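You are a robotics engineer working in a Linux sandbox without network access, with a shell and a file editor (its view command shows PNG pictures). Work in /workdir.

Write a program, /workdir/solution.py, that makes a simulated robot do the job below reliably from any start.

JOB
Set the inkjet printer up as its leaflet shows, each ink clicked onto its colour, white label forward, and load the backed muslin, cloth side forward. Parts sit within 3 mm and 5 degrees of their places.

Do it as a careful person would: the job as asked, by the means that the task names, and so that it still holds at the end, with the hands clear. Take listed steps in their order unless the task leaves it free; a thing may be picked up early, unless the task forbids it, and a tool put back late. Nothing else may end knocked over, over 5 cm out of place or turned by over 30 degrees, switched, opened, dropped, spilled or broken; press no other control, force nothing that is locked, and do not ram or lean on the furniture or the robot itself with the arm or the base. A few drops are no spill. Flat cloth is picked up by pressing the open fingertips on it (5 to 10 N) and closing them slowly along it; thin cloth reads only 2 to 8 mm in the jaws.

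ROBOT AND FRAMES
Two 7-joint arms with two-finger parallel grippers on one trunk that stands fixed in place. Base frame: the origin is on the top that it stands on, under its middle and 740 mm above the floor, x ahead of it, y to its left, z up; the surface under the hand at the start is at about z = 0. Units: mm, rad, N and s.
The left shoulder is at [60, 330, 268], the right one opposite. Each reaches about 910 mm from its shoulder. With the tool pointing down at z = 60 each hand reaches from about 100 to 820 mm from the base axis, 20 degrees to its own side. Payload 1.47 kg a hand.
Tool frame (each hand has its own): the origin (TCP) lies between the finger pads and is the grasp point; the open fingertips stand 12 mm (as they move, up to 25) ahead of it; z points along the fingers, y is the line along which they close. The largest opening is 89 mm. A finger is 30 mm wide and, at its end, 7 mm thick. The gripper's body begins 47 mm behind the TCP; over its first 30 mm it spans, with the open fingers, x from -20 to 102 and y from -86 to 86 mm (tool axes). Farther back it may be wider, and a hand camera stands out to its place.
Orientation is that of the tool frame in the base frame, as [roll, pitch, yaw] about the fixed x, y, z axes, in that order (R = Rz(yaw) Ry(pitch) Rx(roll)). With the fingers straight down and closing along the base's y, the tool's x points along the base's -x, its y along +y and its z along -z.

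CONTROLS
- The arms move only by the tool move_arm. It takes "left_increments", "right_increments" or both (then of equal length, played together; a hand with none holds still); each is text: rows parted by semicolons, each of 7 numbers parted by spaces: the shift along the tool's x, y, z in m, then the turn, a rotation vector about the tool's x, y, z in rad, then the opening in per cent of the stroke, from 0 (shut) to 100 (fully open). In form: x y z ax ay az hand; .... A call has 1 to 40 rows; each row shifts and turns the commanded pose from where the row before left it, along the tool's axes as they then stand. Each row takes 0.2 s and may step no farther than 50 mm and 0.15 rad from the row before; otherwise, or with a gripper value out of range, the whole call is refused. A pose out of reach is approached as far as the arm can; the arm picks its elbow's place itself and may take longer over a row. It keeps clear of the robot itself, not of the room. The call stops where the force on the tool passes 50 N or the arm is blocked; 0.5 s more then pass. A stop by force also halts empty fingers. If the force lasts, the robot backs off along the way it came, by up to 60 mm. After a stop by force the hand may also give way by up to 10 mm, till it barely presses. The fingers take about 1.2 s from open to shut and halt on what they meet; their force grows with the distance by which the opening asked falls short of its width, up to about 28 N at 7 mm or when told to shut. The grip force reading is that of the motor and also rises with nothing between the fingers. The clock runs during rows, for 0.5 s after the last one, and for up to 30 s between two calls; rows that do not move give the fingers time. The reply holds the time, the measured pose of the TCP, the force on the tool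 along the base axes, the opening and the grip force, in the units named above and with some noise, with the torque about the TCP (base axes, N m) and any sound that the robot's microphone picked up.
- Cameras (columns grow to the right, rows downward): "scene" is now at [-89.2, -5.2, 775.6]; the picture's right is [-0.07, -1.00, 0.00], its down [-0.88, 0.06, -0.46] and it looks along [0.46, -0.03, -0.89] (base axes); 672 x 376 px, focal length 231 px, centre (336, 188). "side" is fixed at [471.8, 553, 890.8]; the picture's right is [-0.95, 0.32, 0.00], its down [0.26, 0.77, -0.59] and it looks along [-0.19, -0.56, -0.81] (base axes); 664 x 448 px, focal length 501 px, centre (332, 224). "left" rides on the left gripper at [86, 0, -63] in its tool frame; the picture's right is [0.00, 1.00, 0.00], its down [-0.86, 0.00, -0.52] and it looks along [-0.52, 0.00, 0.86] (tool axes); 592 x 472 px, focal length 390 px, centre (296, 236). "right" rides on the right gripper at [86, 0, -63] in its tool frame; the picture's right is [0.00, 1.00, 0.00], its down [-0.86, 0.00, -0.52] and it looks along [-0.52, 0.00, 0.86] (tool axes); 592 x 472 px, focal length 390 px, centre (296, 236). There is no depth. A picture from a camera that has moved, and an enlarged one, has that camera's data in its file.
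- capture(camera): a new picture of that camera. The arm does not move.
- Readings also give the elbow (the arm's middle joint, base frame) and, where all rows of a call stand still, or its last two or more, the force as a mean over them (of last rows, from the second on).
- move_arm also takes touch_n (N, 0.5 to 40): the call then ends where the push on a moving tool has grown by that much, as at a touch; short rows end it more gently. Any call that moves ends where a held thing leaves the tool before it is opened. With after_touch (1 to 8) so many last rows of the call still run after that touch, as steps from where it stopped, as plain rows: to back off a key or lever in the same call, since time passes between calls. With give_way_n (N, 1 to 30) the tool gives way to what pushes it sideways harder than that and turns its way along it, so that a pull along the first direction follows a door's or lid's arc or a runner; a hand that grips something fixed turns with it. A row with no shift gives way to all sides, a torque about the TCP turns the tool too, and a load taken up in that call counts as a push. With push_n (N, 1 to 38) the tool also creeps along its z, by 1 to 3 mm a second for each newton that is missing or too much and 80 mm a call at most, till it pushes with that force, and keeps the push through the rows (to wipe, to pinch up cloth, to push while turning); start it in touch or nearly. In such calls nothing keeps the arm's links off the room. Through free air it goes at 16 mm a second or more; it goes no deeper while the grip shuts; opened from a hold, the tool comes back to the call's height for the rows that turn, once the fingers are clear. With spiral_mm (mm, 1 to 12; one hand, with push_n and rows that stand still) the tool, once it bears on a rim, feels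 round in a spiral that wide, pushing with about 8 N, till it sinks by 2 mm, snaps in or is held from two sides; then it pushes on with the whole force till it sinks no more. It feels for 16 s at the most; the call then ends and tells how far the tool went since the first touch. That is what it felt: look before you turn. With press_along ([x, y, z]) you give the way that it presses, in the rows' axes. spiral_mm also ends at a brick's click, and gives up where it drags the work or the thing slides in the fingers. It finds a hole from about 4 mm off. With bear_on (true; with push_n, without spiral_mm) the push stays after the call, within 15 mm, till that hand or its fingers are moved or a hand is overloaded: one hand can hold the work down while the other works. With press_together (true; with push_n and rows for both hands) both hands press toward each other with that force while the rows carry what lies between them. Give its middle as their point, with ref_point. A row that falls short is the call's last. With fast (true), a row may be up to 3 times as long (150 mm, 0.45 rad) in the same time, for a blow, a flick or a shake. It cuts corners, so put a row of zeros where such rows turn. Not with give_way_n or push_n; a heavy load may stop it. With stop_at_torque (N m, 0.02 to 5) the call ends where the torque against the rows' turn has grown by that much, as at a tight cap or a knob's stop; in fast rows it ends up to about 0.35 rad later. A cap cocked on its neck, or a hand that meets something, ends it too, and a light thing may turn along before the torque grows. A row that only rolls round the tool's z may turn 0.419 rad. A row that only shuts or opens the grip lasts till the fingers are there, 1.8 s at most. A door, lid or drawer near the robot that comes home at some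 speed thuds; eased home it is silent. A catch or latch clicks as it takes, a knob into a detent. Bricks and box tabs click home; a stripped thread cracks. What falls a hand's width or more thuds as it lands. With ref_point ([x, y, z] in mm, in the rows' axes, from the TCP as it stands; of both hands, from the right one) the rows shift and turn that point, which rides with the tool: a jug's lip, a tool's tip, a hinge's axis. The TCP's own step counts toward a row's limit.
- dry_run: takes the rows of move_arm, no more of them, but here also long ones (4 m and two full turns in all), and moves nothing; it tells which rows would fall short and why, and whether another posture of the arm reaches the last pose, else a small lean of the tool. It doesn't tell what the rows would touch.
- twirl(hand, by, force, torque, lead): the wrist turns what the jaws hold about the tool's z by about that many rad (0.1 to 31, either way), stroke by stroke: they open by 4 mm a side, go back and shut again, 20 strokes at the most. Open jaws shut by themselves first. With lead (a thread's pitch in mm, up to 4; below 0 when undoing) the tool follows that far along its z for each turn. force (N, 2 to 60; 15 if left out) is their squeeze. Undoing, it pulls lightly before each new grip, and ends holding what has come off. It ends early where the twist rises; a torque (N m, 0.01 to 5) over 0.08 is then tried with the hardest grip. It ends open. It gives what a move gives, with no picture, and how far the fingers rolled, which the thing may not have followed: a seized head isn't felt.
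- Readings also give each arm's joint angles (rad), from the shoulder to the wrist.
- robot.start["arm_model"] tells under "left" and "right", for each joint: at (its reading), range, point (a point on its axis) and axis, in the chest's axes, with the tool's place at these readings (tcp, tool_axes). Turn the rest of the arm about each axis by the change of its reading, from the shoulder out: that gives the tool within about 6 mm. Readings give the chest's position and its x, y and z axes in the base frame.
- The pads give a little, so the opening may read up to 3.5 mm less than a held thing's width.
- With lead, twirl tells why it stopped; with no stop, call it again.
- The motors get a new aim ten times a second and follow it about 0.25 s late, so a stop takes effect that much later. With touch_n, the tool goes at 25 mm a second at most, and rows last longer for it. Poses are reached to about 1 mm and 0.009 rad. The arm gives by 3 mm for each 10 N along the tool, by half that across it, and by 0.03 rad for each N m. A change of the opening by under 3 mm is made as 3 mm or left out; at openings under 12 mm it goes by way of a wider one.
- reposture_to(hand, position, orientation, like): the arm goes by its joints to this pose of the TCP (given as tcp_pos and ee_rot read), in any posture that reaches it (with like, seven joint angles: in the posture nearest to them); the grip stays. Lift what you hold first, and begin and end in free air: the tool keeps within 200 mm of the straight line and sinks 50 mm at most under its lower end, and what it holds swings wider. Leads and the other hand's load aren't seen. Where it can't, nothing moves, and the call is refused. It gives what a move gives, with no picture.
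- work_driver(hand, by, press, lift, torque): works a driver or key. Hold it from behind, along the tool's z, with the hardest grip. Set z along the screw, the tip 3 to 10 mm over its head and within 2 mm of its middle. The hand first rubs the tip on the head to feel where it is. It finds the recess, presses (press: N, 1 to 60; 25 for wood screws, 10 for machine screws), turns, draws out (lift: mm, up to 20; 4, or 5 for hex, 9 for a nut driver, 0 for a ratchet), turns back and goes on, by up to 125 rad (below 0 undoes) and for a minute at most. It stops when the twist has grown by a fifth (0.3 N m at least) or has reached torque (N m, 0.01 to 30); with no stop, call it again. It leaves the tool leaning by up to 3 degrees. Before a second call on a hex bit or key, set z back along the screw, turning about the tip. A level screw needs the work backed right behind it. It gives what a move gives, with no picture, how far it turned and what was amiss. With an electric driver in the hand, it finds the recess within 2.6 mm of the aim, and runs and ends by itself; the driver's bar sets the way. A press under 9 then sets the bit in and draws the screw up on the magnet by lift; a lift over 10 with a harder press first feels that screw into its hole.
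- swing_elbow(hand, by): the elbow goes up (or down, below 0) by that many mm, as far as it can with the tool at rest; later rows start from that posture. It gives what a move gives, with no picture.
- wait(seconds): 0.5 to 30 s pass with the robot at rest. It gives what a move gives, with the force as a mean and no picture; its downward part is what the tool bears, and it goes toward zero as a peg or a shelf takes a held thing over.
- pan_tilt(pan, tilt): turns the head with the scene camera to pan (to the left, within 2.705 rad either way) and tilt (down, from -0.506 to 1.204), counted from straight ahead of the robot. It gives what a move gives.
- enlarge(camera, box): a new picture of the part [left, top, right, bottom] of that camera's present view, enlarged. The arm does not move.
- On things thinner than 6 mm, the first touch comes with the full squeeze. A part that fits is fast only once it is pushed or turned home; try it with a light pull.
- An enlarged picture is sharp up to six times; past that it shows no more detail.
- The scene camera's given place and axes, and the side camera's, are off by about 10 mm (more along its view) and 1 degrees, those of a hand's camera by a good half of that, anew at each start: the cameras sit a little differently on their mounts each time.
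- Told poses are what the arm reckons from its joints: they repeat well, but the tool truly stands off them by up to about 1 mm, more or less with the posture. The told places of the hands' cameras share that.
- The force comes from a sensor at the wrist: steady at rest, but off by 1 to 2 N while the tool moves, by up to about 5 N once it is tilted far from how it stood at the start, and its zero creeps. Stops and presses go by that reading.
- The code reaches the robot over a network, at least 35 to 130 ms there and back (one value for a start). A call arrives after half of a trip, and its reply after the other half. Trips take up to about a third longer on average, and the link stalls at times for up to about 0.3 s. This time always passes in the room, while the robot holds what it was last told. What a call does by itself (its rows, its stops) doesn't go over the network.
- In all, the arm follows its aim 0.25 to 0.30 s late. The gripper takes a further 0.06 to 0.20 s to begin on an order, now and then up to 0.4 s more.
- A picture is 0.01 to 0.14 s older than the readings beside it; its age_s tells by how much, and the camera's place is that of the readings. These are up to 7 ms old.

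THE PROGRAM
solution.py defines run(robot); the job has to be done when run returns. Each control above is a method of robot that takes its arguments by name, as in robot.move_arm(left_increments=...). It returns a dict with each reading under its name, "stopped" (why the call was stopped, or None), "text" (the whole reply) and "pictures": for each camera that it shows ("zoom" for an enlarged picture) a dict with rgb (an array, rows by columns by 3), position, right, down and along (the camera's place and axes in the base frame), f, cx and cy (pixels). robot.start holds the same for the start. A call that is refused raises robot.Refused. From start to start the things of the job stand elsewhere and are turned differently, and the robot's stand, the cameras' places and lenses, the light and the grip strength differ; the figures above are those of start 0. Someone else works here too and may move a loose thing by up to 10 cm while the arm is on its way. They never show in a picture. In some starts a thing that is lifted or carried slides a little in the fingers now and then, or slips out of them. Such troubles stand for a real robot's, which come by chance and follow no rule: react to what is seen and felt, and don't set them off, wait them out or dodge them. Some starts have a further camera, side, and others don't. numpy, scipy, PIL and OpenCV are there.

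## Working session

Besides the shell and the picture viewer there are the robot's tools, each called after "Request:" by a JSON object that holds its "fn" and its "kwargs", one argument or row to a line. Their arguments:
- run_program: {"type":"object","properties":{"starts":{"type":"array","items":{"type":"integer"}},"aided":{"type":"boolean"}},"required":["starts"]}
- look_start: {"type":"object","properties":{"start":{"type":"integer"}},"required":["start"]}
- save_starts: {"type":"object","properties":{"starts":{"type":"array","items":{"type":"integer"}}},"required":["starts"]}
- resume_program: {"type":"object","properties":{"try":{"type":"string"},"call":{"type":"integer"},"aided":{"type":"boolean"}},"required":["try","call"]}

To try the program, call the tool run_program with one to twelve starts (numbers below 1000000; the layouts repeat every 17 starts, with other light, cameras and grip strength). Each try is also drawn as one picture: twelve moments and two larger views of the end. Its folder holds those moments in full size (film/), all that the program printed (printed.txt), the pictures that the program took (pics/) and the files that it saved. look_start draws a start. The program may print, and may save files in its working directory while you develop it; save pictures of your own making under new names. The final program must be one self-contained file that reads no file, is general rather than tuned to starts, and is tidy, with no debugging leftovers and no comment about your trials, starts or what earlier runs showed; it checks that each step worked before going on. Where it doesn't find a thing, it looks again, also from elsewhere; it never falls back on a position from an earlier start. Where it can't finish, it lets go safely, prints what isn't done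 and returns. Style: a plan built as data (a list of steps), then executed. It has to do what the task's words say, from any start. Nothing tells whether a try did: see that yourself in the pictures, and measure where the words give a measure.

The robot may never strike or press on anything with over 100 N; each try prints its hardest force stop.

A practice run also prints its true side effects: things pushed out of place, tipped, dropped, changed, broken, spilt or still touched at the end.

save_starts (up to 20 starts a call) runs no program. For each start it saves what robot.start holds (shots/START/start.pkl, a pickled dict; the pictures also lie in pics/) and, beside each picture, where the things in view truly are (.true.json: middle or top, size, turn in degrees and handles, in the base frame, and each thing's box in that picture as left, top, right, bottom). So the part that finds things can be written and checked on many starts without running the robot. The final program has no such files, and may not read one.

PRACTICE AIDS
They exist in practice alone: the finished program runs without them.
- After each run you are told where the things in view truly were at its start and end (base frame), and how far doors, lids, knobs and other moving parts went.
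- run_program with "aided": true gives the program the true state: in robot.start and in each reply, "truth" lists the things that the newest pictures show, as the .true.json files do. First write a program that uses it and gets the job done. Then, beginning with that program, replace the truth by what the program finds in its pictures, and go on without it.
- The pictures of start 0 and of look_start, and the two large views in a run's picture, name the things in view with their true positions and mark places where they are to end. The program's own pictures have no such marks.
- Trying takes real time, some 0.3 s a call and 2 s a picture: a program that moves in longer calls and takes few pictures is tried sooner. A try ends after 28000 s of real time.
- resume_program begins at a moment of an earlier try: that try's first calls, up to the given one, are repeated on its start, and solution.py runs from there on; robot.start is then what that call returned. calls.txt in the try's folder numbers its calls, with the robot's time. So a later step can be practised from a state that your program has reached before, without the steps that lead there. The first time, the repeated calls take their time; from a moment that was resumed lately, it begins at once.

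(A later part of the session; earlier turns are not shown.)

```bash
cd /workdir && cat src/p4_vision.py src/p5_scene.py
```

```text
# ---------------------------------------------------------------- pictures

LEVEL, TIPPED = (8, 8, 3, 0.003, 0.003, 0.15), (8, 8, 6, 0.15, 0.15, 0.15)


def camera_frame(data):
    result = shift(*data['position'])
    result[:3, :3] = Rotation.from_matrix(np.array([data['right'], data['down'], data['along']]).T).as_matrix()
    return result


def sample(image, where):
    where = np.asarray(where, np.float32)
    return cv2.remap(image, where[..., 0], where[..., 1], cv2.INTER_LINEAR, borderMode=cv2.BORDER_REPLICATE)


@dataclass
class Camera:
    """Where a camera is said to sit on its tool, and how far it truly sits from there."""
    seat: np.ndarray
    offset: np.ndarray = field(default_factory=lambda: np.eye(4))


class Picture:
    def __init__(self, data, camera, screens):
        self.camera, self.screens, self.told = camera, screens, camera_frame(data)
        self.focal, self.middle = data['f'], np.array([data['cx'], data['cy']]) - 0.5
        self.rgb = cv2.GaussianBlur(np.asarray(data['rgb'], np.float32), (0, 0), 0.7)
        self.size = np.array(self.rgb.shape[1::-1])

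    @property
    def frame(self):
        return self.told @ self.camera.offset

    @property
    def eye(self):
        return self.frame[:3, 3]

    def project(self, points):
        local = carry(inverse(self.frame), points)
        return self.focal * local[..., :2] / np.maximum(local[..., 2:], 1) + self.middle

    def sees(self, points, solids=NOTHING):
        pixels = self.project(points)
        seen = ((pixels > 4) & (pixels < self.size - 5)).all(1)
        seen[seen] = ~(solids + self.screens).hide(points[seen], self.eye)
        return seen

    def colours(self, points):
        return sample(self.rgb, self.project(points)[None])[0]

    def plan_view(self, grid, height, solids=NOTHING):
        """The picture as a map of a level plane, and where that map is valid."""
        points = np.dstack([grid, np.full(grid.shape[:2], height)])
        coarse = points[::6, ::6]
        valid = self.sees(coarse.reshape(-1, 3), solids).reshape(coarse.shape[:2]).astype(np.uint8)
        valid = cv2.erode(valid.repeat(6, 0).repeat(6, 1), np.ones((5, 5), np.uint8))
        return sample(self.rgb, self.project(points)), valid[:len(grid), :grid.shape[1]].astype(np.float32)

    def find_edges(self, points, directions, reach):
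        """Search across model edges for picture edges: where they are, their normals and their contrast."""
        pixels = self.project(points)
        along = unit(self.project(points + directions) - pixels)
        normals = along[:, ::-1] * [1, -1]
        steps = np.arange(-reach - 1.5, reach + 1.51, 0.5)
        lines = pixels[:, None] + normals[:, None] * steps[:, None]
        profile = sum(sample(self.rgb, lines + k * along[:, None]) for k in (-2, -1, 0, 1, 2)) / 5
        slope = np.linalg.norm(profile[:, 2:] - profile[:, :-2], axis=2)
        before, here, after = slope[:, :-2], slope[:, 1:-1], slope[:, 2:]
        contrast = here / (1.5 + 0.02 * profile[:, 2:-2].mean(2))
        merit = np.where((here > before) & (here >= after), np.sqrt(np.minimum(contrast, 9)), 0)
        merit *= np.exp(-(steps[2:-2] / (0.9 * reach)) ** 2)
        best = np.arange(len(points)), merit.argmax(1)
        before, here, after = before[best], here[best], after[best]
        offset = steps[2:-2][best[1]] + np.clip((before - after) / np.minimum(before - 2 * here + after, -1e-6), -1, 1) / 4
        return pixels + normals * offset[:, None], normals, contrast[best] * (merit[best] > 0)


def visible_edges(shape, pose, picture, solids):
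    points, directions, owner = shape.edges(carry(inverse(pose), picture.eye))
    seen = picture.sees(carry(pose, points), solids + shape.solid.at(pose))
    seen &= np.abs(dot(unit(carry(inverse(pose), picture.eye) - points), directions)) < 0.95
    return points[seen], directions[seen], owner[seen]


def match_edges(shape, pose, picture, solids, reach):
    points, directions, owner = visible_edges(shape, pose, picture, solids)
    if len(points) < 6:
        return None
    scale = picture.focal / np.linalg.norm(picture.eye - pose[:3, 3])
    shares = np.minimum(1, shape.say / np.bincount(owner)[owner])
    return (points, shares, *picture.find_edges(carry(pose, points), directions @ pose[:3, :3].T, max(reach * scale, 1.5)))


def fit(shape, pose, pictures, solids, spread=LEVEL, axes=None, reaches=(5, 3, 1.5, 1), camera=None, glimpses=None):
    """Move a shape, by about the spread along and about the axes, until its edges lie on the pictures' edges.

    With a camera given, the way that it sits on its tool is found along with the pose. The edges are
    then matched where each picture by itself showed the thing: at its glimpse, a pose in camera axes.
    """
    pivot = shift(*pose[:3, 3])
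    if axes is not None:
        pivot[:3, :3] = axes[:3, :3]
    local = inverse(pivot) @ pose
    spreads = np.r_[spread, (15, 15, 15, 0.02, 0.02, 0.02) if camera else np.full(6, 1e-9)]
    state = np.r_[np.zeros(6), untwist(camera.offset) if camera else np.zeros(6)]
    for reach in reaches:
        matches = [match_edges(shape, picture.frame @ glimpses[k], picture, solids, 1) if glimpses else
                   match_edges(shape, pose, picture, solids, reach) for k, picture in enumerate(pictures)]
        matches = [(picture, *match) for picture, match in zip(pictures, matches) if match]
        for _ in range(3 if matches else 0):
            normal, pull = np.diag(spreads ** -2.0), state * spreads ** -2.0
            for picture, points, shares, found, normals, contrast in matches:
                world, frame = carry(pose, points), picture.frame
                ahead = carry(inverse(frame), world)
                miss = dot(picture.project(world) - found, normals)
                slope = np.c_[normals, -dot(normals, ahead[:, :2]) / ahead[:, 2]] * picture.focal / ahead[:, 2:]
                push = slope @ frame[:3, :3].T
                rows = np.c_[push @ pivot[:3, :3], np.cross(world - pose[:3, 3], push) @ pivot[:3, :3],
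                             -slope, -np.cross(ahead, slope)]
                tolerance = np.maximum(0.25 * reach * picture.focal / ahead[:, 2], 0.5)
                weight = 0.5 * shares * (contrast > 0.8) * np.minimum(contrast / 3, 1) / (1 + (miss / tolerance) ** 2)
                normal += rows.T @ (rows * weight[:, None])
                pull += rows.T @ (miss * weight)
            state -= np.linalg.solve(normal * np.outer(spreads, spreads), pull * spreads) * spreads
            pose = pivot @ twist(state[:6]) @ local
            if camera:
                camera.offset = twist(state[6:])
    return pose


def agreement(shape, pose, pictures, solids, slack=0.6):
    """The share of the shape's visible edges that the pictures show within the slack, from 0 to 1."""
    votes, total = 0, 12
    for picture in pictures:
        match = match_edges(shape, pose, picture, solids, 2 * slack)
        if match:
            points, shares, found, normals, contrast = match
            allowed = max(slack * picture.focal / np.linalg.norm(picture.eye - pose[:3, 3]), 0.9)
            miss = dot(picture.project(carry(pose, points)) - found, normals)
            votes += (shares * np.clip(contrast - 0.6, 0, 1) / (1 + (miss / allowed) ** 4)).sum()
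            total += shares.sum()
    return votes / total


def typical(values):
    """The median of the values that are known, or NaN."""
    known = [value for value in values if not np.isnan(value).any()]
    return np.median(known, 0) if known else math.nan


def shown_part(points, pose, eye, solids):
    """The points of a patch that an eye has a fair view of; none where that is the smaller part."""
    normal, points = pose[:3, np.ptp(points, axis=0).argmin()], carry(pose, points)
    seen = ~solids.hide(points, eye)
    return points[seen & (seen.mean() > 0.45) & (abs(unit(eye - points[0]) @ normal) > 0.25)]


def patch_colours(points, pose, pictures, solids):
    """The logarithm of a patch's colour in each picture, NaN where it does not show."""
    result = np.full((len(pictures), 3), math.nan)
    for k, picture in enumerate(pictures):
        shown = shown_part(points, pose, picture.eye, solids)
        shown = shown[picture.sees(shown)]
        if len(shown) > 4:
            result[k] = np.log(np.median(picture.colours(shown), 0) + 8)
    return result


def mark_strength(shape, pose, pictures, solids):
    """How plainly the shape's marks show where this pose has them, NaN where they are out of sight."""
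    strengths, solids = [], solids + shape.solid.at(pose)
    for *patches, weights in shape.marks:
        first, second = (patch_colours(points, pose, pictures, solids) @ weights for points in patches)
        strengths.append(typical(first - second))
        if math.isnan(strengths[-1]) and not weights.sum():
            strengths[-1] = typical(first) - typical(second)
    return typical(strengths)


class EdgeMap:
    """The edges that the pictures agree on at each height over an area, for finding outlines in it."""
    BINS = 12

    def __init__(self, pictures, area, cell, solids=NOTHING):
        self.pictures, self.cell, self.solids, self.layers = pictures, cell, solids, {}
        self.grid = np.dstack(np.meshgrid(np.arange(*area[:2], cell), np.arange(*area[2:], cell)))

    def layer(self, height):
        if height not in self.layers:
            total, views = np.zeros((self.BINS,) + self.grid.shape[:2], np.float32), 0.15
            for picture in self.pictures:
                image, valid = picture.plan_view(self.grid, height, self.solids)
                if valid.any():
                    image = cv2.GaussianBlur(np.log(image + 30), (0, 0), 0.7)
                    gx, gy = cv2.Sobel(image, -1, 1, 0, scale=1 / 8), cv2.Sobel(image, -1, 0, 1, scale=1 / 8)
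                    xx, yy, xy = (cv2.GaussianBlur(dot(a, b), (0, 0), 0.8) for a, b in ((gx, gx), (gy, gy), (gx, gy)))
                    power = xx + yy + np.float32(0.035 ** 2)
                    for k in range(self.BINS):
                        angle = 2 * math.pi * k / self.BINS
                        total[k] += valid * np.maximum(((yy - xx) * math.cos(angle) - 2 * xy * math.sin(angle)) / power, 0) ** 2
                    views = views + valid
            self.layers[height] = total / views
        return self.layers[height]

    def search(self, shape, rest, height, count):
        """Where the shape's outline from above, with its origin at that height, matches best: scores and poses."""
        above = carry(inverse(rest), [0, 0, 1e5])
        points, directions, owner = shape.edges(above)
        shown = ~shape.solid.hide(points, above)
        points, directions = carry(rest, points), carry(rest, directions)
        shown &= (np.abs(directions[:, 2]) < 0.5) & (points[:, 2] > points[:, 2].max() - shape.outline_depth)
        shown &= np.arange(len(points)) % max(1, shown.sum() // 45) == 0
        points, directions, owner = points[shown], directions[shown], owner[shown]
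        reach = np.linalg.norm(points[:, :2], axis=1).max()
        pad, (rows, columns) = int(reach / self.cell) + 2, self.grid.shape[:2]
        levels = [int(6 * round((height + z) / 6)) for z in points[:, 2]]
        maps = {z: np.pad(self.layer(z), ((0, 0), (pad, pad), (pad, pad))) for z in set(levels)}
        best, best_yaw = np.zeros((2, rows, columns), np.float32)
        for yaw in np.arange(0, shape.period, math.degrees(2 * self.cell / reach)):
            cells = np.round(carry(turn('z', yaw), points)[:, :2] / self.cell).astype(int) + pad
            bins = np.round((np.degrees(np.arctan2(directions[:, 1], directions[:, 0])) + yaw) * self.BINS / 180)
            score = np.zeros_like(best)
            for line in np.unique(owner):
                members = np.flatnonzero(owner == line)
                score += np.sqrt(len(members) * sum(
                    maps[levels[k]][int(bins[k]) % self.BINS, cells[k, 1]:, cells[k, 0]:][:rows, :columns] for k in members))
            best_yaw[score > best] = yaw
            best = np.maximum(best, score)
        peaks = np.argwhere((best == cv2.dilate(best, np.ones((7, 7), np.uint8))) & (best > 0.3 * len(points)))
        peaks = peaks[np.argsort(-best[tuple(peaks.T)])[:count]]
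        return [(best[r, c] / len(points), shift(*self.grid[r, c], height) @ turn('z', best_yaw[r, c]) @ rest) for r, c in peaks]


def glimpse_printer(picture, area):
    """Where one picture shows the printer, without trusting the camera's place: how well, and the pose."""
    edges, found = EdgeMap([picture], area, 4.0), [(0.0, None)]
    for height, flip in itertools.product((-12, 0, 12), (0, 180)):
        for _, guess in edges.search(PRINTER, np.eye(4), height, 1):
            pose = fit(PRINTER, guess @ turn('z', flip), [picture], NOTHING, (15, 15, 15, 0.03, 0.03, 0.1),
                       reaches=(7, 4, 2.5, 1.5, 1))
            shown = len(visible_edges(PRINTER, pose, picture, NOTHING)[0])
            found.append((agreement(PRINTER, pose, [picture], NOTHING) * min(1, shown / 330), pose))
    return max(found, key=lambda pair: pair[0])


def upright(pose, height):
    return shift(*pose[:2, 3], height) @ turn('z', math.degrees(math.atan2(pose[1, 0], pose[0, 0])))


def calibrate(pictures, area):
    """Find how a camera sits on its tool from its pictures of the printer; give the printer's pose."""
    sightings = [(picture, *glimpse_printer(picture, area)) for picture in pictures]
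    sightings = sorted((s for s in sightings if s[1] > 0.6), key=lambda s: -s[1])
    sightings = [s for s in sightings if apart(s[2], sightings[0][2])[1] < 10]
    if len(sightings) < 3:
        return None
    return fit(PRINTER, upright(sightings[0][2], 0), [s[0] for s in sightings], NOTHING, (30, 30, 1e-3, 1e-4, 1e-4, 0.1),
               reaches=(100, 20, 8, 4), camera=pictures[0].camera, glimpses=[inverse(s[0].frame) @ s[2] for s in sightings])


# ---------------------------------------------------------------- the scene

WORKTOP = (-40, 560, -760, 680)
TABLE = Boxes.spanning((-500, 900, -1300, 1300, -50, 0), (700, 900, -1300, 1300, 0, 900))
TRUNK = Boxes.spanning((-48, 48, -48, 48, 0, 75), (-150, 35, -35, 35, 0, 145), (-160, -50, -45, 45, 0, 900))
UNEXPLORED = Boxes.spanning((140, 700, -900, 900, 0, 160), (520, 700, -900, 900, 0, 270))
UNEXPLORED_SIDE = Boxes.spanning((150, 900, -1300, -530, 0, 900), (-500, 900, -1300, -620, 0, 900))
CRADLES = Boxes.spanning(*[(*centred(x, 0, 3.5, 9.5), -22, 8) for x in (-82, 82)])
RACK = Boxes.spanning((-60, 60, -9, 9, 0, 34))
SEEN, CONFIRMED, CERTAIN = 0.42, 0.5, 0.66


@dataclass(eq=False)
class Thing:
    """One thing: its pose (None while it is lost) and how much a close look has told about it."""
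    name: str
    shape: Shape
    pose: np.ndarray = None
    last_place: np.ndarray = None
    former: list = ()
    inspected: bool = False
    oriented: bool = False
    clicked: bool = False
    seat: np.ndarray = None
    tint: np.ndarray = None

    @property
    def solid(self):
        return self.shape.solid.at(self.pose)

    @property
    def outline(self):
        return LABELLED_CARTRIDGE if self.shape is CARTRIDGE and self.oriented else self.shape

    def lose(self):
        self.last_place, self.pose, self.tint = self.pose[:3, 3], None, None
        self.inspected = self.oriented = self.clicked = False


def levelled(pose):
    """The pose, turned by the least that brings one of its axes upright."""
    axis = np.abs(pose[2, :3]).argmax()
    tilt = np.cross(pose[:3, axis] * np.sign(pose[2, axis]), [0, 0, 1])
    result = pose.copy()
    result[:3, :3] = cv2.Rodrigues(unit(tilt) * math.asin(np.linalg.norm(tilt)))[0] @ pose[:3, :3]
    return result


def around(place, reach):
    return (max(place[0] - reach, WORKTOP[0]), min(place[0] + reach, WORKTOP[1]),
            max(place[1] - reach, WORKTOP[2]), min(place[1] + reach, WORKTOP[3]))


class Scene:
    """What is known of the room and of the things in it."""

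    def __init__(self, things):
        self.things, self.printer, self.trays = things, Thing('printer', PRINTER), []
        self.keep_out, self.fittings = UNEXPLORED + UNEXPLORED_SIDE, NOTHING

    def bodies(self, without=()):
        """All that is sure to block a view."""
        return sum((thing.solid for thing in (self.printer, *self.things)
                    if thing.pose is not None and thing not in without), TRUNK)

    def solids(self, without=()):
        """All that a hand has to keep clear of."""
        return sum((tray.solid for tray in self.trays), self.bodies(without) + self.fittings + self.keep_out + TABLE)

    def floor(self, place):
        on_tray = any((np.abs(carry(inverse(tray.pose), place)[:2]) < (125, 140)).all() for tray in self.trays)
        return TRAY_FLOOR if on_tray else 0

    def refine(self, thing, guess, pictures, slack=0.6):
        """Fit a thing to the pictures, lying level unless they show it tipped: how well it fits, and the pose."""
        shape, bodies = thing.outline, self.bodies([thing])
        level = fit(shape, levelled(guess), pictures, bodies, reaches=(7, 5, 3, 1.5, 1))
        tipped = fit(shape, guess if apart(guess, level)[1] > 4 else level, pictures, bodies, TIPPED)
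        scores = [agreement(shape, pose, pictures, bodies, slack) for pose in (level, tipped)]
        if scores[1] > scores[0] + 0.06:
            return scores[1], tipped
        level = levelled(level)
        hovers = level[2, 3] - shape.height(level) - self.floor(level[:3, 3])
        return scores[0], shift(z=-hovers * (abs(hovers) < 2.8)) @ level

    def map_trays(self, pictures):
        """Find the trays. The wall and the leaflet are kept clear of by zones beside and behind the right one."""
        bodies, found, self.trays = self.bodies(), [], []
        guesses = EdgeMap(pictures, WORKTOP, 3.0, bodies).search(TRAY, np.eye(4), 0, 7)
        for (_, guess), mistake in itertools.product(guesses, TRAY.mistakes):
            pose = fit(TRAY, guess @ mistake, pictures, bodies, (8, 8, 0.1, 1e-4, 1e-4, 0.1), reaches=(3, 2, 1.5))
            found.append((agreement(TRAY, pose, pictures, bodies, 1.0), upright(pose, 0)))
        for score, pose in sorted(found, key=lambda pair: -pair[0]):
            if score > SEEN and all(apart(pose, other.pose)[0] > 200 for other in (self.printer, *self.trays)):
                self.trays = (self.trays + [Thing('tray', TRAY, pose)])[:2]
        if len(self.trays) < 2:
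            return False
        x, y = min((tray.pose[:2, 3] for tray in self.trays), key=lambda place: place[1])
        wall = Boxes.spanning((150, 900, -1300, y - 430, 0, 900), (-500, 900, -1300, y - 390, 0, 250),
                              (-500, 900, -1300, y - 520, 0, 900))
        leaflet = Boxes.spanning((0, 200, -280, 280, 0, 320)).at(shift(x + 135, y) @ turn('y', 30))
        self.keep_out = wall + leaflet
        return True

    def map_shirt(self, pictures):
        """Add the green heap of cloth, as columns that reach as high as the pictures allow."""
        grid = np.dstack(np.meshgrid(np.arange(*WORKTOP[:2], 16), np.arange(*WORKTOP[2:], 16)))
        tops, bodies = np.zeros(grid.shape[:2]), self.bodies()
        for height in range(10, 120, 20):
            green = views = 0
            for picture in pictures:
                image, _ = picture.plan_view(grid, height)
                points = np.dstack([grid, np.full(tops.shape, height)]).reshape(-1, 3)
                seen = picture.sees(points, bodies).reshape(tops.shape)
                green += seen & (image[..., 1] > 1.1 * image[..., 0]) & (image[..., 1] > 0.93 * image[..., 2])
                views += seen
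            filled = ((green > 0.6 * views) & (tops == height - 10)).astype(np.uint8)
            if height == 10:
                filled = cv2.morphologyEx(filled, cv2.MORPH_OPEN, np.ones((3, 3)))
            tops += 20 * filled
        self.fittings += Boxes.spanning(*[(*centred(*place, 8, 8), 0, top) for place, top in zip(grid[tops > 0], tops[tops > 0])])

    def map_holders(self):
        """Add the cradles and racks that things were found standing in."""
        for thing in self.things:
            if thing.pose is not None and thing.shape is ROLLER and thing.pose[2, 3] > 19:
                self.fittings += CRADLES.at(thing.pose)
            if thing.pose is not None and thing.shape in (SUPPORT, SHEET):
                self.fittings += RACK.at(upright(thing.pose, 0))

    def best_fit(self, thing, guess, pictures, slack=0.6):
        """Refine a guess, and also those that a shape with a repeating outline could be mistaken for."""
        shape, bodies = thing.shape, self.bodies([thing])
        fits = [self.refine(thing, guess @ mistake, pictures, slack) for mistake in shape.mistakes]
        for lean in shape.leans:
            pose = fit(shape, levelled(guess) @ lean, pictures, bodies, (4, 3, 0.5, 0.05, 0.01, 0.02), guess, (4, 2, 1.5, 1))
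            fits.append((agreement(shape, pose, pictures, bodies, slack) + 0.05, pose))
        return max(fits, key=lambda pair: pair[0])

    def fits_in(self, thing, pose):
        """Whether a thing could be at a pose without cutting into another."""
        return thing.shape.solid.at(pose).clearance(self.bodies([thing]) + TABLE) > -3.5

    def _guesses(self, thing, searches, count):
        """Where a thing may be: first where it came from or was bound for, or in its holder, then wherever its outline seems to be."""
        shape, bodies = thing.shape, self.bodies()
        yield [*thing.former, *(tray.pose @ end @ shift(*shape.on_tray) for tray in self.trays for end in EITHER_END if shape.on_tray)]
        for edges, floors, leans in searches:
            guesses = []
            for rest in shape.rests:
                peaks = [peak for floor, lean in itertools.product(floors, leans)
                         for peak in edges.search(shape, lean @ rest, shape.height(lean @ rest) + floor, 60 // len(floors))]
                poses = np.reshape([pose for _, pose in sorted(peaks, key=lambda peak: -peak[0])], (-1, 4, 4))
                guesses += list(poses[shape.solid.at(poses).clearance(bodies) > -6][:count])
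            yield guesses

    def sightings(self, thing, pictures, searches, count=5):
        """The poses at which the pictures may show a thing, search by search and the likeliest first."""
        for guesses in self._guesses(thing, searches, count):
            fits = [self.best_fit(thing, guess, pictures, 1.0) for guess in guesses]
            yield [(score, pose) for score, pose in sorted(fits, key=lambda pair: -pair[0]) if score > SEEN]

    def searches(self, pictures, area, fallen=False):
        """Edge maps with the heights and leans to try in them. A fallen thing may lean, and lie on or in the printer."""
        edges, level = EdgeMap(pictures, area, 1.5, self.bodies()), [np.eye(4)]
        if not fallen:
            return [(edges, [TRAY_FLOOR - 1], level)]
        inside = EdgeMap(pictures, around(self.printer.pose[:3, 3], 150), 1.5, self.bodies())
        leans = [turn('x', 30) @ turn('z', yaw) for yaw in (0, 90)]
        return [(edges, [TRAY_FLOOR - 1], level), (inside, range(34, 100, 6), level),
                (edges, [TRAY_FLOOR - 1], leans), (inside, range(34, 80, 10), leans)]

    def spot_all(self, pictures):
        """Give each thing the best pose that pictures of the whole worktop offer."""
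        searches = self.searches(pictures, WORKTOP)
        for shape in (SHEET, SUPPORT, ROLLER, HEAD, PAD, COVER, CARTRIDGE):
            lost = [thing for thing in self.things if thing.shape is shape]
            for score, pose in itertools.chain.from_iterable(self.sightings(lost[0], pictures, searches, len(lost) + 4)):
                if self.fits_in(lost[0], pose):
                    lost.pop(0).pose = pose
                    note('spotted', pose, score)
                if not lost:
                    break

    def free_places(self, thing, foot):
        """Bare spots at an easy distance from an arm's foot; first those with most room for the thing and the hand."""
        left = max(tray.pose[1, 3] for tray in self.trays) + 125
        places = np.array([(x, y, self.floor((x, y, 0))) for x in range(80, 440, 15) for y in range(WORKTOP[2], int(left), 15)
                           if 240 < math.hypot(x - foot[0], y - foot[1]) < 450], float)
        half, frames = 0.8 * thing.shape.radius + 5, np.array([shift(*place) for place in places])
        probes = Boxes.spanning((-half, half, -half, half, 0, 1)).at(frames)
        rims = sum((Boxes(tray.solid.frames[1:], tray.solid.halves[1:]) for tray in self.trays), NOTHING)
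        others = self.bodies([thing]) + self.fittings + self.keep_out
        room = probes.clearance(others.grown([0, 0, 10]), 45)
        tall = others.frames[:, 2, 3] + others.halves[:, 2] > 60
        headroom = probes.clearance(Boxes(others.frames[tall], others.halves[tall]).grown([0, 0, 10]), 110)
        merit = np.where((probes.clearance(rims) > 3) & (room > 10), room + 0.5 * headroom, -math.inf)
        merit -= 0.02 * np.linalg.norm(places - thing.pose[:3, 3], axis=1)
        chosen = []
        while len(chosen) < 4 and merit.max() > -math.inf:
            chosen.append(places[merit.argmax()])
            merit[np.linalg.norm(places - chosen[-1], axis=1) < 60] = -math.inf
        return chosen
```

```bash
cd /workdir && cat src/p6_hand.py src/p7_looking.py
```

```text
# ---------------------------------------------------------------- hands

SWING_ROOM, HOVER = 25.0, 70.0
APPROACH, RELEASE = 8.0, 4.5


class Refusal(Trouble):
    """The robot would not make a move."""


class Hand:
    """One arm with its gripper and camera, and what it holds."""

    def __init__(self, robot, name, scene):
        self.robot, self.name, self.scene = robot, name, scene
        self.arm = Arm(robot.start, name)
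        self.reading = robot.start
        self.camera = Camera(inverse(self.pose) @ camera_frame(robot.start['pictures'][name]))
        self.opening = self.gap
        self.held = self.hold = self.grip = self.source = self.other = None

    @property
    def pose(self):
        result = shift(*self.reading[self.name + '_tcp_pos'])
        result[:3, :3] = Rotation.from_euler('xyz', self.reading[self.name + '_ee_rot']).as_matrix()
        return result

    @property
    def joints(self):
        return np.array(self.reading[self.name + '_joint angles'])

    @property
    def gap(self):
        return self.reading[self.name + '_finger_gap']

    def boxes(self):
        gripper = (finger_boxes(self.gap) + palm_boxes(self.gap)).at(self.pose)
        links = self.arm.link_boxes(self.joints[None])
        return gripper + Boxes(links.frames[0], links.halves)

    def surroundings(self, without=()):
        return self.scene.solids([self.held, *without]) + self.other.boxes() + self.other.arm.column

    def room(self, joints, gap, obstacles, load=NOTHING):
        """The least clearance of the arm, its gripper with the space in its jaws, and a load, in each of the postures."""
        jaws = Boxes.spanning((-15, 15, -gap / 2, gap / 2, -47, tip_reach(gap)))
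        gripper = (finger_boxes(gap) + jaws + palm_boxes(gap) + load).at(self.arm.tool_poses(joints))
        return np.minimum.reduce([gripper.clearance(obstacles + self.arm.column),
                                  self.arm.link_boxes(joints).clearance(obstacles),
                                  self.arm.link_boxes(joints, 2).clearance(self.arm.column)])

    def _load(self):
        return self.held.shape.solid.at(self.hold) if self.held else NOTHING

    def _order(self, control, **arguments):
        try:
            self.reading = getattr(self.robot, control)(**arguments)
        except self.robot.Refused as refusal:
            raise Refusal(f'the {self.name} arm refused a move: {refusal}') from None
        if self.held:
            self.held.pose = self.pose @ self.hold
            if not self.feels(self.grip):
                thing, self.held = self.held, None
                thing.lose()
                raise Trouble(f'the {thing.name} slipped out of the fingers')
        return self.reading

    def feels(self, grip):
        """Whether the shut fingers stand as far apart as this grip should hold them."""
        return max(grip.width - 4.5, 0.5 * grip.width) < self.gap < grip.width + 4.5

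    def take(self, thing, grip):
        """Shut the fingers on a thing, which centres it between them and squares it to their pads."""
        self.open_to(0)
        self.stay(2)
        if not self.feels(grip):
            self.open_to(max(grip.opening(APPROACH), self.gap + 6))
            return False
        askew = untwist(inverse(self.pose) @ thing.pose @ grip.pose) * [1, 0, 1, 0, 1, 0]
        self.held, self.grip, self.source, self.hold = thing, grip, thing.pose, twist(askew) @ inverse(grip.pose)
        return True

    def let_go(self):
        self.held.inspected, self.held = False, None
        self.open_to(self.grip.opening(RELEASE))
        self.stay(2)

    def _through(self, poses):
        """The rows that lead through the poses."""
        moves = [untwist(inverse(before) @ pose) for before, pose in zip([self.pose, *poses], poses)]
        return self._text(np.array(moves) / [1000, 1000, 1000, 1, 1, 1])

    def _rows(self, goal, step):
        """The rows of a straight line, about a step long each."""
        motion = untwist(inverse(self.pose) @ goal)
        count = max(1, math.ceil(np.linalg.norm(motion[:3]) / step), math.ceil(np.linalg.norm(motion[3:]) / 0.1))
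        return self._through([self.pose @ twist(share * motion) for share in np.linspace(0, 1, min(count, 40) + 1)[1:]])

    def _text(self, rows):
        share = 100 * min(self.opening / FULL_GAP, 1)
        return {self.name + '_increments': ';'.join(' '.join(f'{v:.6f}' for v in (*row, share)) for row in rows)}

    def stay(self, rows=1, **guards):
        return self._order('move_arm', **self._text(np.zeros((rows, 6))), **guards)

    def open_to(self, gap):
        if abs(gap - self.opening) > 0.1:
            self.opening = gap
            self.stay()

    def glide(self, goal, step=35.0):
        """Move in a straight line through free air."""
        for _ in range(3):
            if self._order('move_arm', **self._rows(goal, step))['stopped'] or apart(self.pose, goal)[0] < 4:
                break
        self._check_arrival(goal)

    def rise(self, height=HOVER):
        self.glide(shift(z=height) @ self.pose, 15.0)

    def align(self, goal):
        """Go to a pose nearby, and correct what the arm leaves of the way."""
        for _ in range(4):
            distance, angle = apart(self.pose, goal)
            if distance > 0.25 or angle > 0.12:
                self.glide(goal, 15.0)

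    def feel_to(self, goal, force=6.0, step=2.0, **guards):
        """Move slowly in a straight line; tell whether a touch ended the move."""
        return bool(self._order('move_arm', **self._rows(goal, step), touch_n=force, **guards)['stopped'])

    def can_glide(self, goal):
        return 'would fall short: row' not in self.robot.dry_run(**self._rows(goal, 35.0))['text']

    def _check_arrival(self, goal):
        distance, angle = apart(self.pose, goal)
        if distance > 6 or angle > 3:
            raise Trouble(f'the {self.name} hand fell short: {self.reading["stopped"]}')

    def _swing(self, begin, end):
        """Go from posture to posture, in parts where the tool would stray far from a straight line."""
        poses = self.arm.tool_poses(np.linspace(begin, end, 9))
        places = poses[:, :3, 3]
        strays = np.linalg.norm(places - np.linspace(places[0], places[-1], 9), axis=1).max()
        if strays > 140 or places[:, 2].min() < places[[0, -1], 2].min() - 30:
            self._swing(begin, (begin + end) / 2)
            self._swing((begin + end) / 2, end)
        elif np.abs(end - begin).max() > 0.003:
            try:
                self._order('reposture_to', hand=self.name, position=places[-1].tolist(), like=end.tolist(),
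                            orientation=Rotation.from_matrix(poses[-1, :3, :3]).as_euler('xyz').tolist())
            except Refusal:
                note('refused swing', begin.round(2).tolist(), end.round(2).tolist(), places[0], places[-1])
                poses = self.arm.tool_poses(np.linspace(begin, end, int(np.abs(end - begin).sum() / 0.08) + 2))
                for first in range(1, len(poses), 40):
                    self._order('move_arm', **self._through(poses[first:first + 40]))
                    self._check_arrival(poses[first:first + 40][-1])
            self._check_arrival(poses[-1])

    def _ladder(self, joints, obstacles):
        """The posture, and those straight above it that can be reached without coming nearer to anything."""
        heights = np.arange(0, 281, 20)
        poses = np.array([shift(z=z) for z in heights]) @ self.arm.tool_poses(joints[None])
        postures, reached = self.arm.solve(poses, np.tile(joints, (len(poses), 1)))
        postures[0] = joints
        room = self.room(postures, self.gap, obstacles, self._load())
        smooth = np.abs(np.diff(postures, axis=0, prepend=postures[:1])).max(1) < 0.6
        usable = np.logical_and.accumulate(reached & smooth & (room >= min(room[0], 10) - 2))
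        return [(heights[k], poses[k], postures[k], room[k]) for k in (0, 2, 5, 9, 14) if usable[k] or k == 0]

    def _route(self, begin, end):
        """The lowest clear way between two postures, as the rungs above them that a swing can join."""
        obstacles = self.surroundings()
        pairs = itertools.product(self._ladder(begin, obstacles), self._ladder(end, obstacles))
        pairs = sorted(pairs, key=lambda pair: pair[0][0] + pair[1][0])
        for least in (SWING_ROOM, 10, -math.inf):
            for first, last in pairs:
                needed = min(SWING_ROOM, first[3], last[3])
                count = int(np.abs(last[2] - first[2]).max() / 0.05) + 3
                if needed >= least and self.room(np.linspace(first[2], last[2], count), self.gap, obstacles,
                                                 self._load()).min() >= needed - 1:
                    return first, last
        return None

    def travel(self, goal, joints=None):
        """Carry the hand to a pose, clear of all that is known."""
        if joints is None:
            (joints,), (reached,) = self.arm.solve(goal[None])
            if not reached:
                raise Trouble(f'the {self.name} hand cannot reach there')
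        for stops in ([joints], [self._high_posture(0), joints]):
            routes = [self._route(begin, end) for begin, end in zip([self.joints] + stops, stops)]
            if all(routes):
                break
        else:
            raise Trouble(f'the {self.name} hand has no clear way')
        for (first, last), stop in zip(routes, stops):
            if first[0]:
                self.glide(first[1])
            self._swing(self.joints, last[2])
            self._order('wait', seconds=0.5)
            if last[0]:
                self.glide(self.arm.tool_poses(stop[None])[0])

    def hover(self, goal):
        """Travel to above a tool pose, in a posture from which the arm can come straight down to it."""
        above = shift(z=HOVER) @ goal
        joints, reached = self.arm.solve(above[None], self.arm.solve(goal[None])[0])
        self.travel(above, joints[0] if reached[0] else None)

    def costs(self, tools, grips, margin, obstacles):
        """How risky it is to come down to each tool pose with its grip; infinite where that cannot be done."""
        costs, widths = np.full(len(tools), math.inf), np.array([grip.width for grip in grips])
        lifts = np.array([shift(z=z) for z in (0, 4, 16, 30, 50, HOVER)])[:, None]
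        for grip in {grip.width: grip for grip in grips}.values():
            chosen = np.flatnonzero((widths == grip.width) & (tools[:, 2, 2] < -0.4))
            gripper = finger_boxes(grip.opening(margin)) + finger_boxes(grip.width) + palm_boxes(grip.opening(margin))
            chosen = chosen[gripper.at(tools[chosen]).clearance(obstacles, 2) > 1.2]
            if not len(chosen):
                continue
            poses = lifts @ tools[chosen]
            room = gripper.at(poses).clearance(obstacles, 7)
            low, reached = self.arm.solve(poses[0])
            high, follows = self.arm.solve(poses[-1], low)
            usable = reached & follows & (room.min(0) > 1.2) & (np.abs(high - low).max(1) < 1)
            squeeze = np.maximum(0, 22 - gripper.at(poses).clearance(self.arm.column + self.other.arm.shoulder + TRUNK).min(0))
            for joints in (low, high):
                links, wrist = self.arm.link_boxes(joints), self.arm.link_boxes(joints, 2)
                gaps = [links.clearance(obstacles), links.clearance(TRUNK) - 14, wrist.clearance(self.arm.column)]
                squeeze = np.maximum(squeeze, 24 - np.min(gaps, 0))
            usable &= squeeze < 14
            cost = self.arm.strain(low) + self.arm.strain(high) + 0.5 * (7 - room[1:].min(0)) + 3 * (1 + poses[0, :, 2, 2])
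            costs[chosen[usable]] = (cost + 0.4 * squeeze)[usable]
        return costs

    def _high_posture(self, bearing):
        heading = turn('z', bearing * np.sign(self.arm.foot[1]))
        goal = shift(*self.arm.foot) @ heading @ shift(230, 0, 400) @ turn('z', 180) @ DOWN
        return self.arm.solve(goal[None])[0][0]

    def park(self, bearings=(45, 30, 15, 0)):
        """Get out of the way: high up, and turned as far outward as the room allows."""
        postures = np.array([self._high_posture(bearing) for bearing in bearings])
        clear = self.room(postures, FULL_GAP, self.surroundings()) >= SWING_ROOM
        joints = postures[clear.argmax() if clear.any() else -1]
        if np.abs(joints - self.joints).max() > 0.2:
            self.travel(self.arm.tool_poses(joints[None])[0], joints)

    def viewpoints(self, target, distance, tilts):
        """The clear places from which the camera looks at a point: tool poses, postures and their effort."""
        aims = [shift(*target) @ turn('z', yaw) @ turn('y', -tilt) @ turn('z', 90) @ turn('x', 180) @ shift(z=-distance)
                for yaw in range(0, 360, 15) for tilt in tilts]
        poses = np.array(aims) @ inverse(self.camera.seat)
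        joints, reached = self.arm.solve(poses)
        gap = self.gap if self.held else FULL_GAP
        clear = reached & (self.room(joints, gap, self.surroundings(), self._load()) >= SWING_ROOM)
        poses, joints = poses[clear], joints[clear]
        return poses, joints, self.arm.strain(joints) + 0.15 * np.abs(joints - self.joints).max(1, initial=0)

    def look(self, target, distance, tilts, merit, zoom=1.0):
        """Take a picture of a point from the clear viewpoint whose eye has most merit; None without one."""
        if not self.held and self.room(self.joints[None], FULL_GAP, self.surroundings())[0] > 5:
            self.open_to(FULL_GAP)
        for farther in (1, 1.25, 1.6):
            poses, joints, effort = self.viewpoints(target, distance * farther, tilts)
            merits = np.array([merit(frame[:3, 3]) for frame in poses @ self.camera.seat]) - effort
            for k in np.argsort(-merits)[:3]:
                try:
                    self.travel(poses[k], joints[k])
                except Trouble:
                    continue
                if not self.held:
                    self.open_to(FULL_GAP)
                return self.snap(zoom * farther if zoom > 1 else 1)
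        return None

    def snap(self, zoom=1.0):
        if zoom > 1:
            size = np.array(self.robot.start['pictures'][self.name]['rgb'].shape[1::-1])
            box = np.r_[size * (1 - 1 / zoom), size * (1 + 1 / zoom)] / 2
            data = self.robot.enlarge(camera=self.name, box=[int(v) for v in box])['pictures']['zoom']
        else:
            data = self.robot.capture(camera=self.name)['pictures'][self.name]
        palm = palm_boxes(self.gap)
        gripper = finger_boxes(self.gap).grown(0.8) + Boxes(palm.frames[:-1], palm.halves[:-1])
        return Picture(data, self.camera, gripper.at(self.pose) + self.other.boxes() + self.arm.column)


# ---------------------------------------------------------------- looking

SURVEY = {'left': [(330, 480, 0), (330, 310, -40), (330, 150, 30), (280, 0, 0)],
          'right': [(330, -350, 0), (330, -170, -20), (330, 30, 0), (170, -130, 0)]}
PRINTER_VIEWS = ((-85, 20), (0, 10), (85, 20), (130, 35))


class Lost(Trouble):
    """A thing was sought everywhere and not found."""


def bearing(origin, point):
    return math.degrees(math.atan2(point[1] - origin[1], point[0] - origin[0]))


def angle_between(first, second):
    return abs((first - second + 180) % 360 - 180)


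class Observer:
    """Looks about with the hand cameras and keeps the scene up to date."""

    def __init__(self, scene, hands):
        self.scene, self.hands = scene, hands

    def hands_for(self, place):
        return sorted(self.hands.values(), key=lambda hand: np.linalg.norm(hand.arm.foot - place))

    def overview(self, hand, target, side, distance=480, tilts=(10, 20)):
        """A wide picture of a point, from the side that lies so many degrees round from straight beyond it."""
        wanted = bearing(hand.arm.foot, target) + side
        hand.other.park()
        picture = hand.look(target, distance, tilts, lambda eye: -angle_between(bearing(target, eye), wanted) / 45)
        return [picture] if picture else []

    def survey(self, side=0):
        """Wide pictures of the trays and of the printer between them."""
        return [picture for name, views in SURVEY.items() for x, y, turned in views
                for picture in self.overview(self.hands[name], (x, y, 0), turned + side)]

    def survey_parts(self, side=0):
        """Wide pictures of what lies about the right tray and about the right arm's foot."""
        hand = self.hands['right']
        x, y = min((tray.pose[:2, 3] for tray in self.scene.trays), key=lambda place: place[1])
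        targets = [(x - 40, y, 0), (x - 60, y - 160, 0), (x - 190, y - 150, 0), (x - 190, y + 20, 0)]
        return [picture for target in targets for picture in self.overview(hand, target, side, 400)]

    def calibrate_on_printer(self, hand, pictures):
        """Find the printer, and from several pictures of it how this hand's camera sits."""
        own, printer = [picture for picture in pictures if picture.camera is hand.camera], self.scene.printer
        pose = printer.pose
        if pose is None:
            pose = max((glimpse_printer(picture, WORKTOP) for picture in own), key=lambda pair: pair[0])[1]
        if pose is None:
            return False
        close = [picture for side, tilt in PRINTER_VIEWS
                 for picture in self.overview(hand, (*pose[:2, 3], 80), side, 330, (tilt,))]
        pictures += close
        pose = calibrate(own + close, around(pose[:3, 3], 260))
        printer.pose = printer.pose if pose is None else pose
        return pose is not None

    def calibrate_close_by(self, hand, pictures):
        """Sharpen a camera's calibration with pictures from low over the printer, turning only the wrist."""
        printer, own = self.scene.printer, [picture for picture in pictures if picture.camera is hand.camera]
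        joints = hand.arm.solve((shift(*carry(printer.pose, (0, -17, 160))) @ DOWN)[None])[0]
        hand.other.park()
        for joints[0, 6] in (-2.35, -0.8, 0.8, 2.35):
            with contextlib.suppress(Trouble):
                hand.travel(hand.arm.tool_poses(joints)[0], joints[0])
                own.append(hand.snap())
        note('camera', hand.name, untwist(hand.camera.offset))
        printer.pose = upright(fit(PRINTER, printer.pose, own, self.scene.bodies([printer]), (3, 3, 1e-3, 1e-4, 1e-4, 0.02),
                                   reaches=(3, 2, 1.5, 1), camera=hand.camera), 0)
        note('camera', printer, printer.pose, untwist(hand.camera.offset), *own[-4:])

    def explore(self):
        """Find the printer, the trays, the things of the job and whatever stands in the way."""
        scene, pictures, uncalibrated = self.scene, [], [self.hands['left'], self.hands['right']]
        self.hands['left'].park((30,))
        for side in (0, 50, -50):
            pictures += self.survey(side)
            uncalibrated = [hand for hand in uncalibrated if not self.calibrate_on_printer(hand, pictures)]
            if not uncalibrated and scene.map_trays(pictures):
                break
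        else:
            raise Trouble('the printer and its trays were not found')
        scene.keep_out, zones = scene.keep_out + UNEXPLORED, scene.keep_out
        pictures += self.survey_parts()
        scene.spot_all(pictures)
        scene.map_shirt(pictures)
        scene.map_holders()
        scene.keep_out = zones
        for hand in self.hands.values():
            self.calibrate_close_by(hand, pictures)

    def _close_up(self, thing, pictures, unseen_ways):
        """Another picture of a thing: unobstructed, from a new side, and showing marks not seen so far."""
        shape, middle = thing.shape, thing.pose[:3, 3]
        others = self.scene.bodies([thing])
        outline = carry(thing.pose, shape.edges(np.array([0, 0, 1e3]))[0][::4])
        patches = [(points, thing.pose @ way, others + shape.solid.at(thing.pose @ way))
                   for way in unseen_ways for mark in shape.marks for points in mark[:2]]
        patches = [(points, pose, bodies) for points, pose, bodies in patches
                   if np.isnan(patch_colours(points, pose, pictures, bodies)).all()]

        def merit(eye, screens):
            novelty = min([100] + [angle_between(bearing(middle, eye), bearing(middle, p.eye)) for p in pictures])
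            shown = [len(shown_part(points, pose, eye, screens + bodies)) > 0 for points, pose, bodies in patches]
            return novelty / 40 - 4 * (others + screens).hide(outline, eye).mean() + 3 * sum(shown) / max(len(shown), 1)

        distance = 215 + 0.85 * shape.radius
        for hand in self.hands_for(middle):
            hand.other.park()
            picture = hand.look(middle, distance, (10, 22, 34, 46), lambda eye: merit(eye, hand.arm.column),
                                min(1.8, max(1.0, 0.42 * distance / shape.radius)))
            if picture:
                return picture
        return None

    def inspect(self, thing):
        """Look at a thing from close by until its pose is sure and its marks are read; False if it is not there."""
        shape, pictures, unseen = thing.shape, [], thing.shape.ways
        if thing.oriented:
            unseen = unseen[:1]
        for _ in range(5):
            picture = self._close_up(thing, pictures, unseen)
            pictures += [picture] if picture else []
            if not pictures:
                break
            score, pose = self.scene.best_fit(thing, thing.pose, pictures)
            note('view', thing, pose, score, pictures[-1])
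            if score > CONFIRMED and len(pictures) > 1:
                thing.pose = pose
                unseen = self._read_marks(thing, pictures)
                if not unseen:
                    break
            elif len(pictures) > 2:
                break
        if len(pictures) < 2 or score <= (CONFIRMED if thing.oriented else CERTAIN) or not self.scene.fits_in(thing, pose):
            thing.lose()
            return False
        if thing.outline is not shape:
            thing.pose = self.scene.refine(thing, thing.pose, pictures)[1]
        thing.inspected = True
        note('inspected', thing, thing.pose, score)
        return True

    def _read_marks(self, thing, pictures):
        """Turn a thing's pose the way that its marks say; give the ways that are still worth a look."""
        shape, bodies, pose = thing.shape, self.scene.bodies([thing]), thing.pose
        if not shape.marks:
            thing.oriented = True
            return []
        strengths = np.array([mark_strength(shape, pose @ way, pictures, bodies) for way in shape.ways])
        best = 0 if thing.oriented and strengths[0] > 0.25 else np.nan_to_num(strengths, nan=0.2).argmax()
        thing.pose, thing.oriented, thing.tint = pose @ shape.ways[best], bool(strengths[best] > 0.25), None
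        note('marks', strengths)
        if thing.oriented and shape is CARTRIDGE:
            bodies += thing.solid
            tints = patch_colours(BESIDE_LABEL, thing.pose, pictures, bodies) - patch_colours(LABEL, thing.pose, pictures, bodies)
            thing.tint = np.exp(tints[np.nanargmin(tints.sum(1))])
        if strengths[best] > 0.38:
            return []
        return [inverse(shape.ways[best]) @ way for way, strength in zip(shape.ways, strengths)
                if math.isnan(strength) and (pose @ way)[2, 2] > -0.7]

    def _search(self, thing, pictures, area, refuted):
        """Inspect the places where wide pictures seem to show a lost thing, the plain ones first; tell whether it was found."""
        searches, doubtful = self.scene.searches(pictures, area, thing.last_place is not None), []
        for sightings in itertools.chain(self.scene.sightings(thing, pictures, searches), [None]):
            if sightings is None:
                sightings = sorted(doubtful, key=lambda pair: -pair[0])
            else:
                doubtful += [(score, pose) for score, pose in sightings if score <= CERTAIN]
                sightings = [(score, pose) for score, pose in sightings if score > CERTAIN]
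            for score, pose in [pair for pair in sightings if self.scene.fits_in(thing, pair[1])][:3]:
                if all(np.linalg.norm(pose[:3, 3] - place) > 8 for place in refuted):
                    note('spotted', thing, pose, score)
                    refuted.append(pose[:3, 3])
                    thing.pose = pose
                    if self.inspect(thing):
                        return True
        return False

    def locate(self, thing):
        """Make sure of a thing's pose. If it is not where it was, search there and then everywhere."""
        if thing.pose is not None and self.inspect(thing):
            return
        place, refuted = thing.last_place, []
        if place is not None:
            hand = self.hands_for(place)[0]
            pictures = [picture for side in (-90, 0, 90)
                        for picture in self.overview(hand, (*place[:2], 20), side, 380, (10, 20, 30))]
            if self._search(thing, pictures, around(place, 190), refuted):
                return
        for side in (40, -40):
            if self._search(thing, self.survey(side) + self.survey_parts(side), WORKTOP, refuted):
                return
        raise Lost(f'the {thing.name} was not found')
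```

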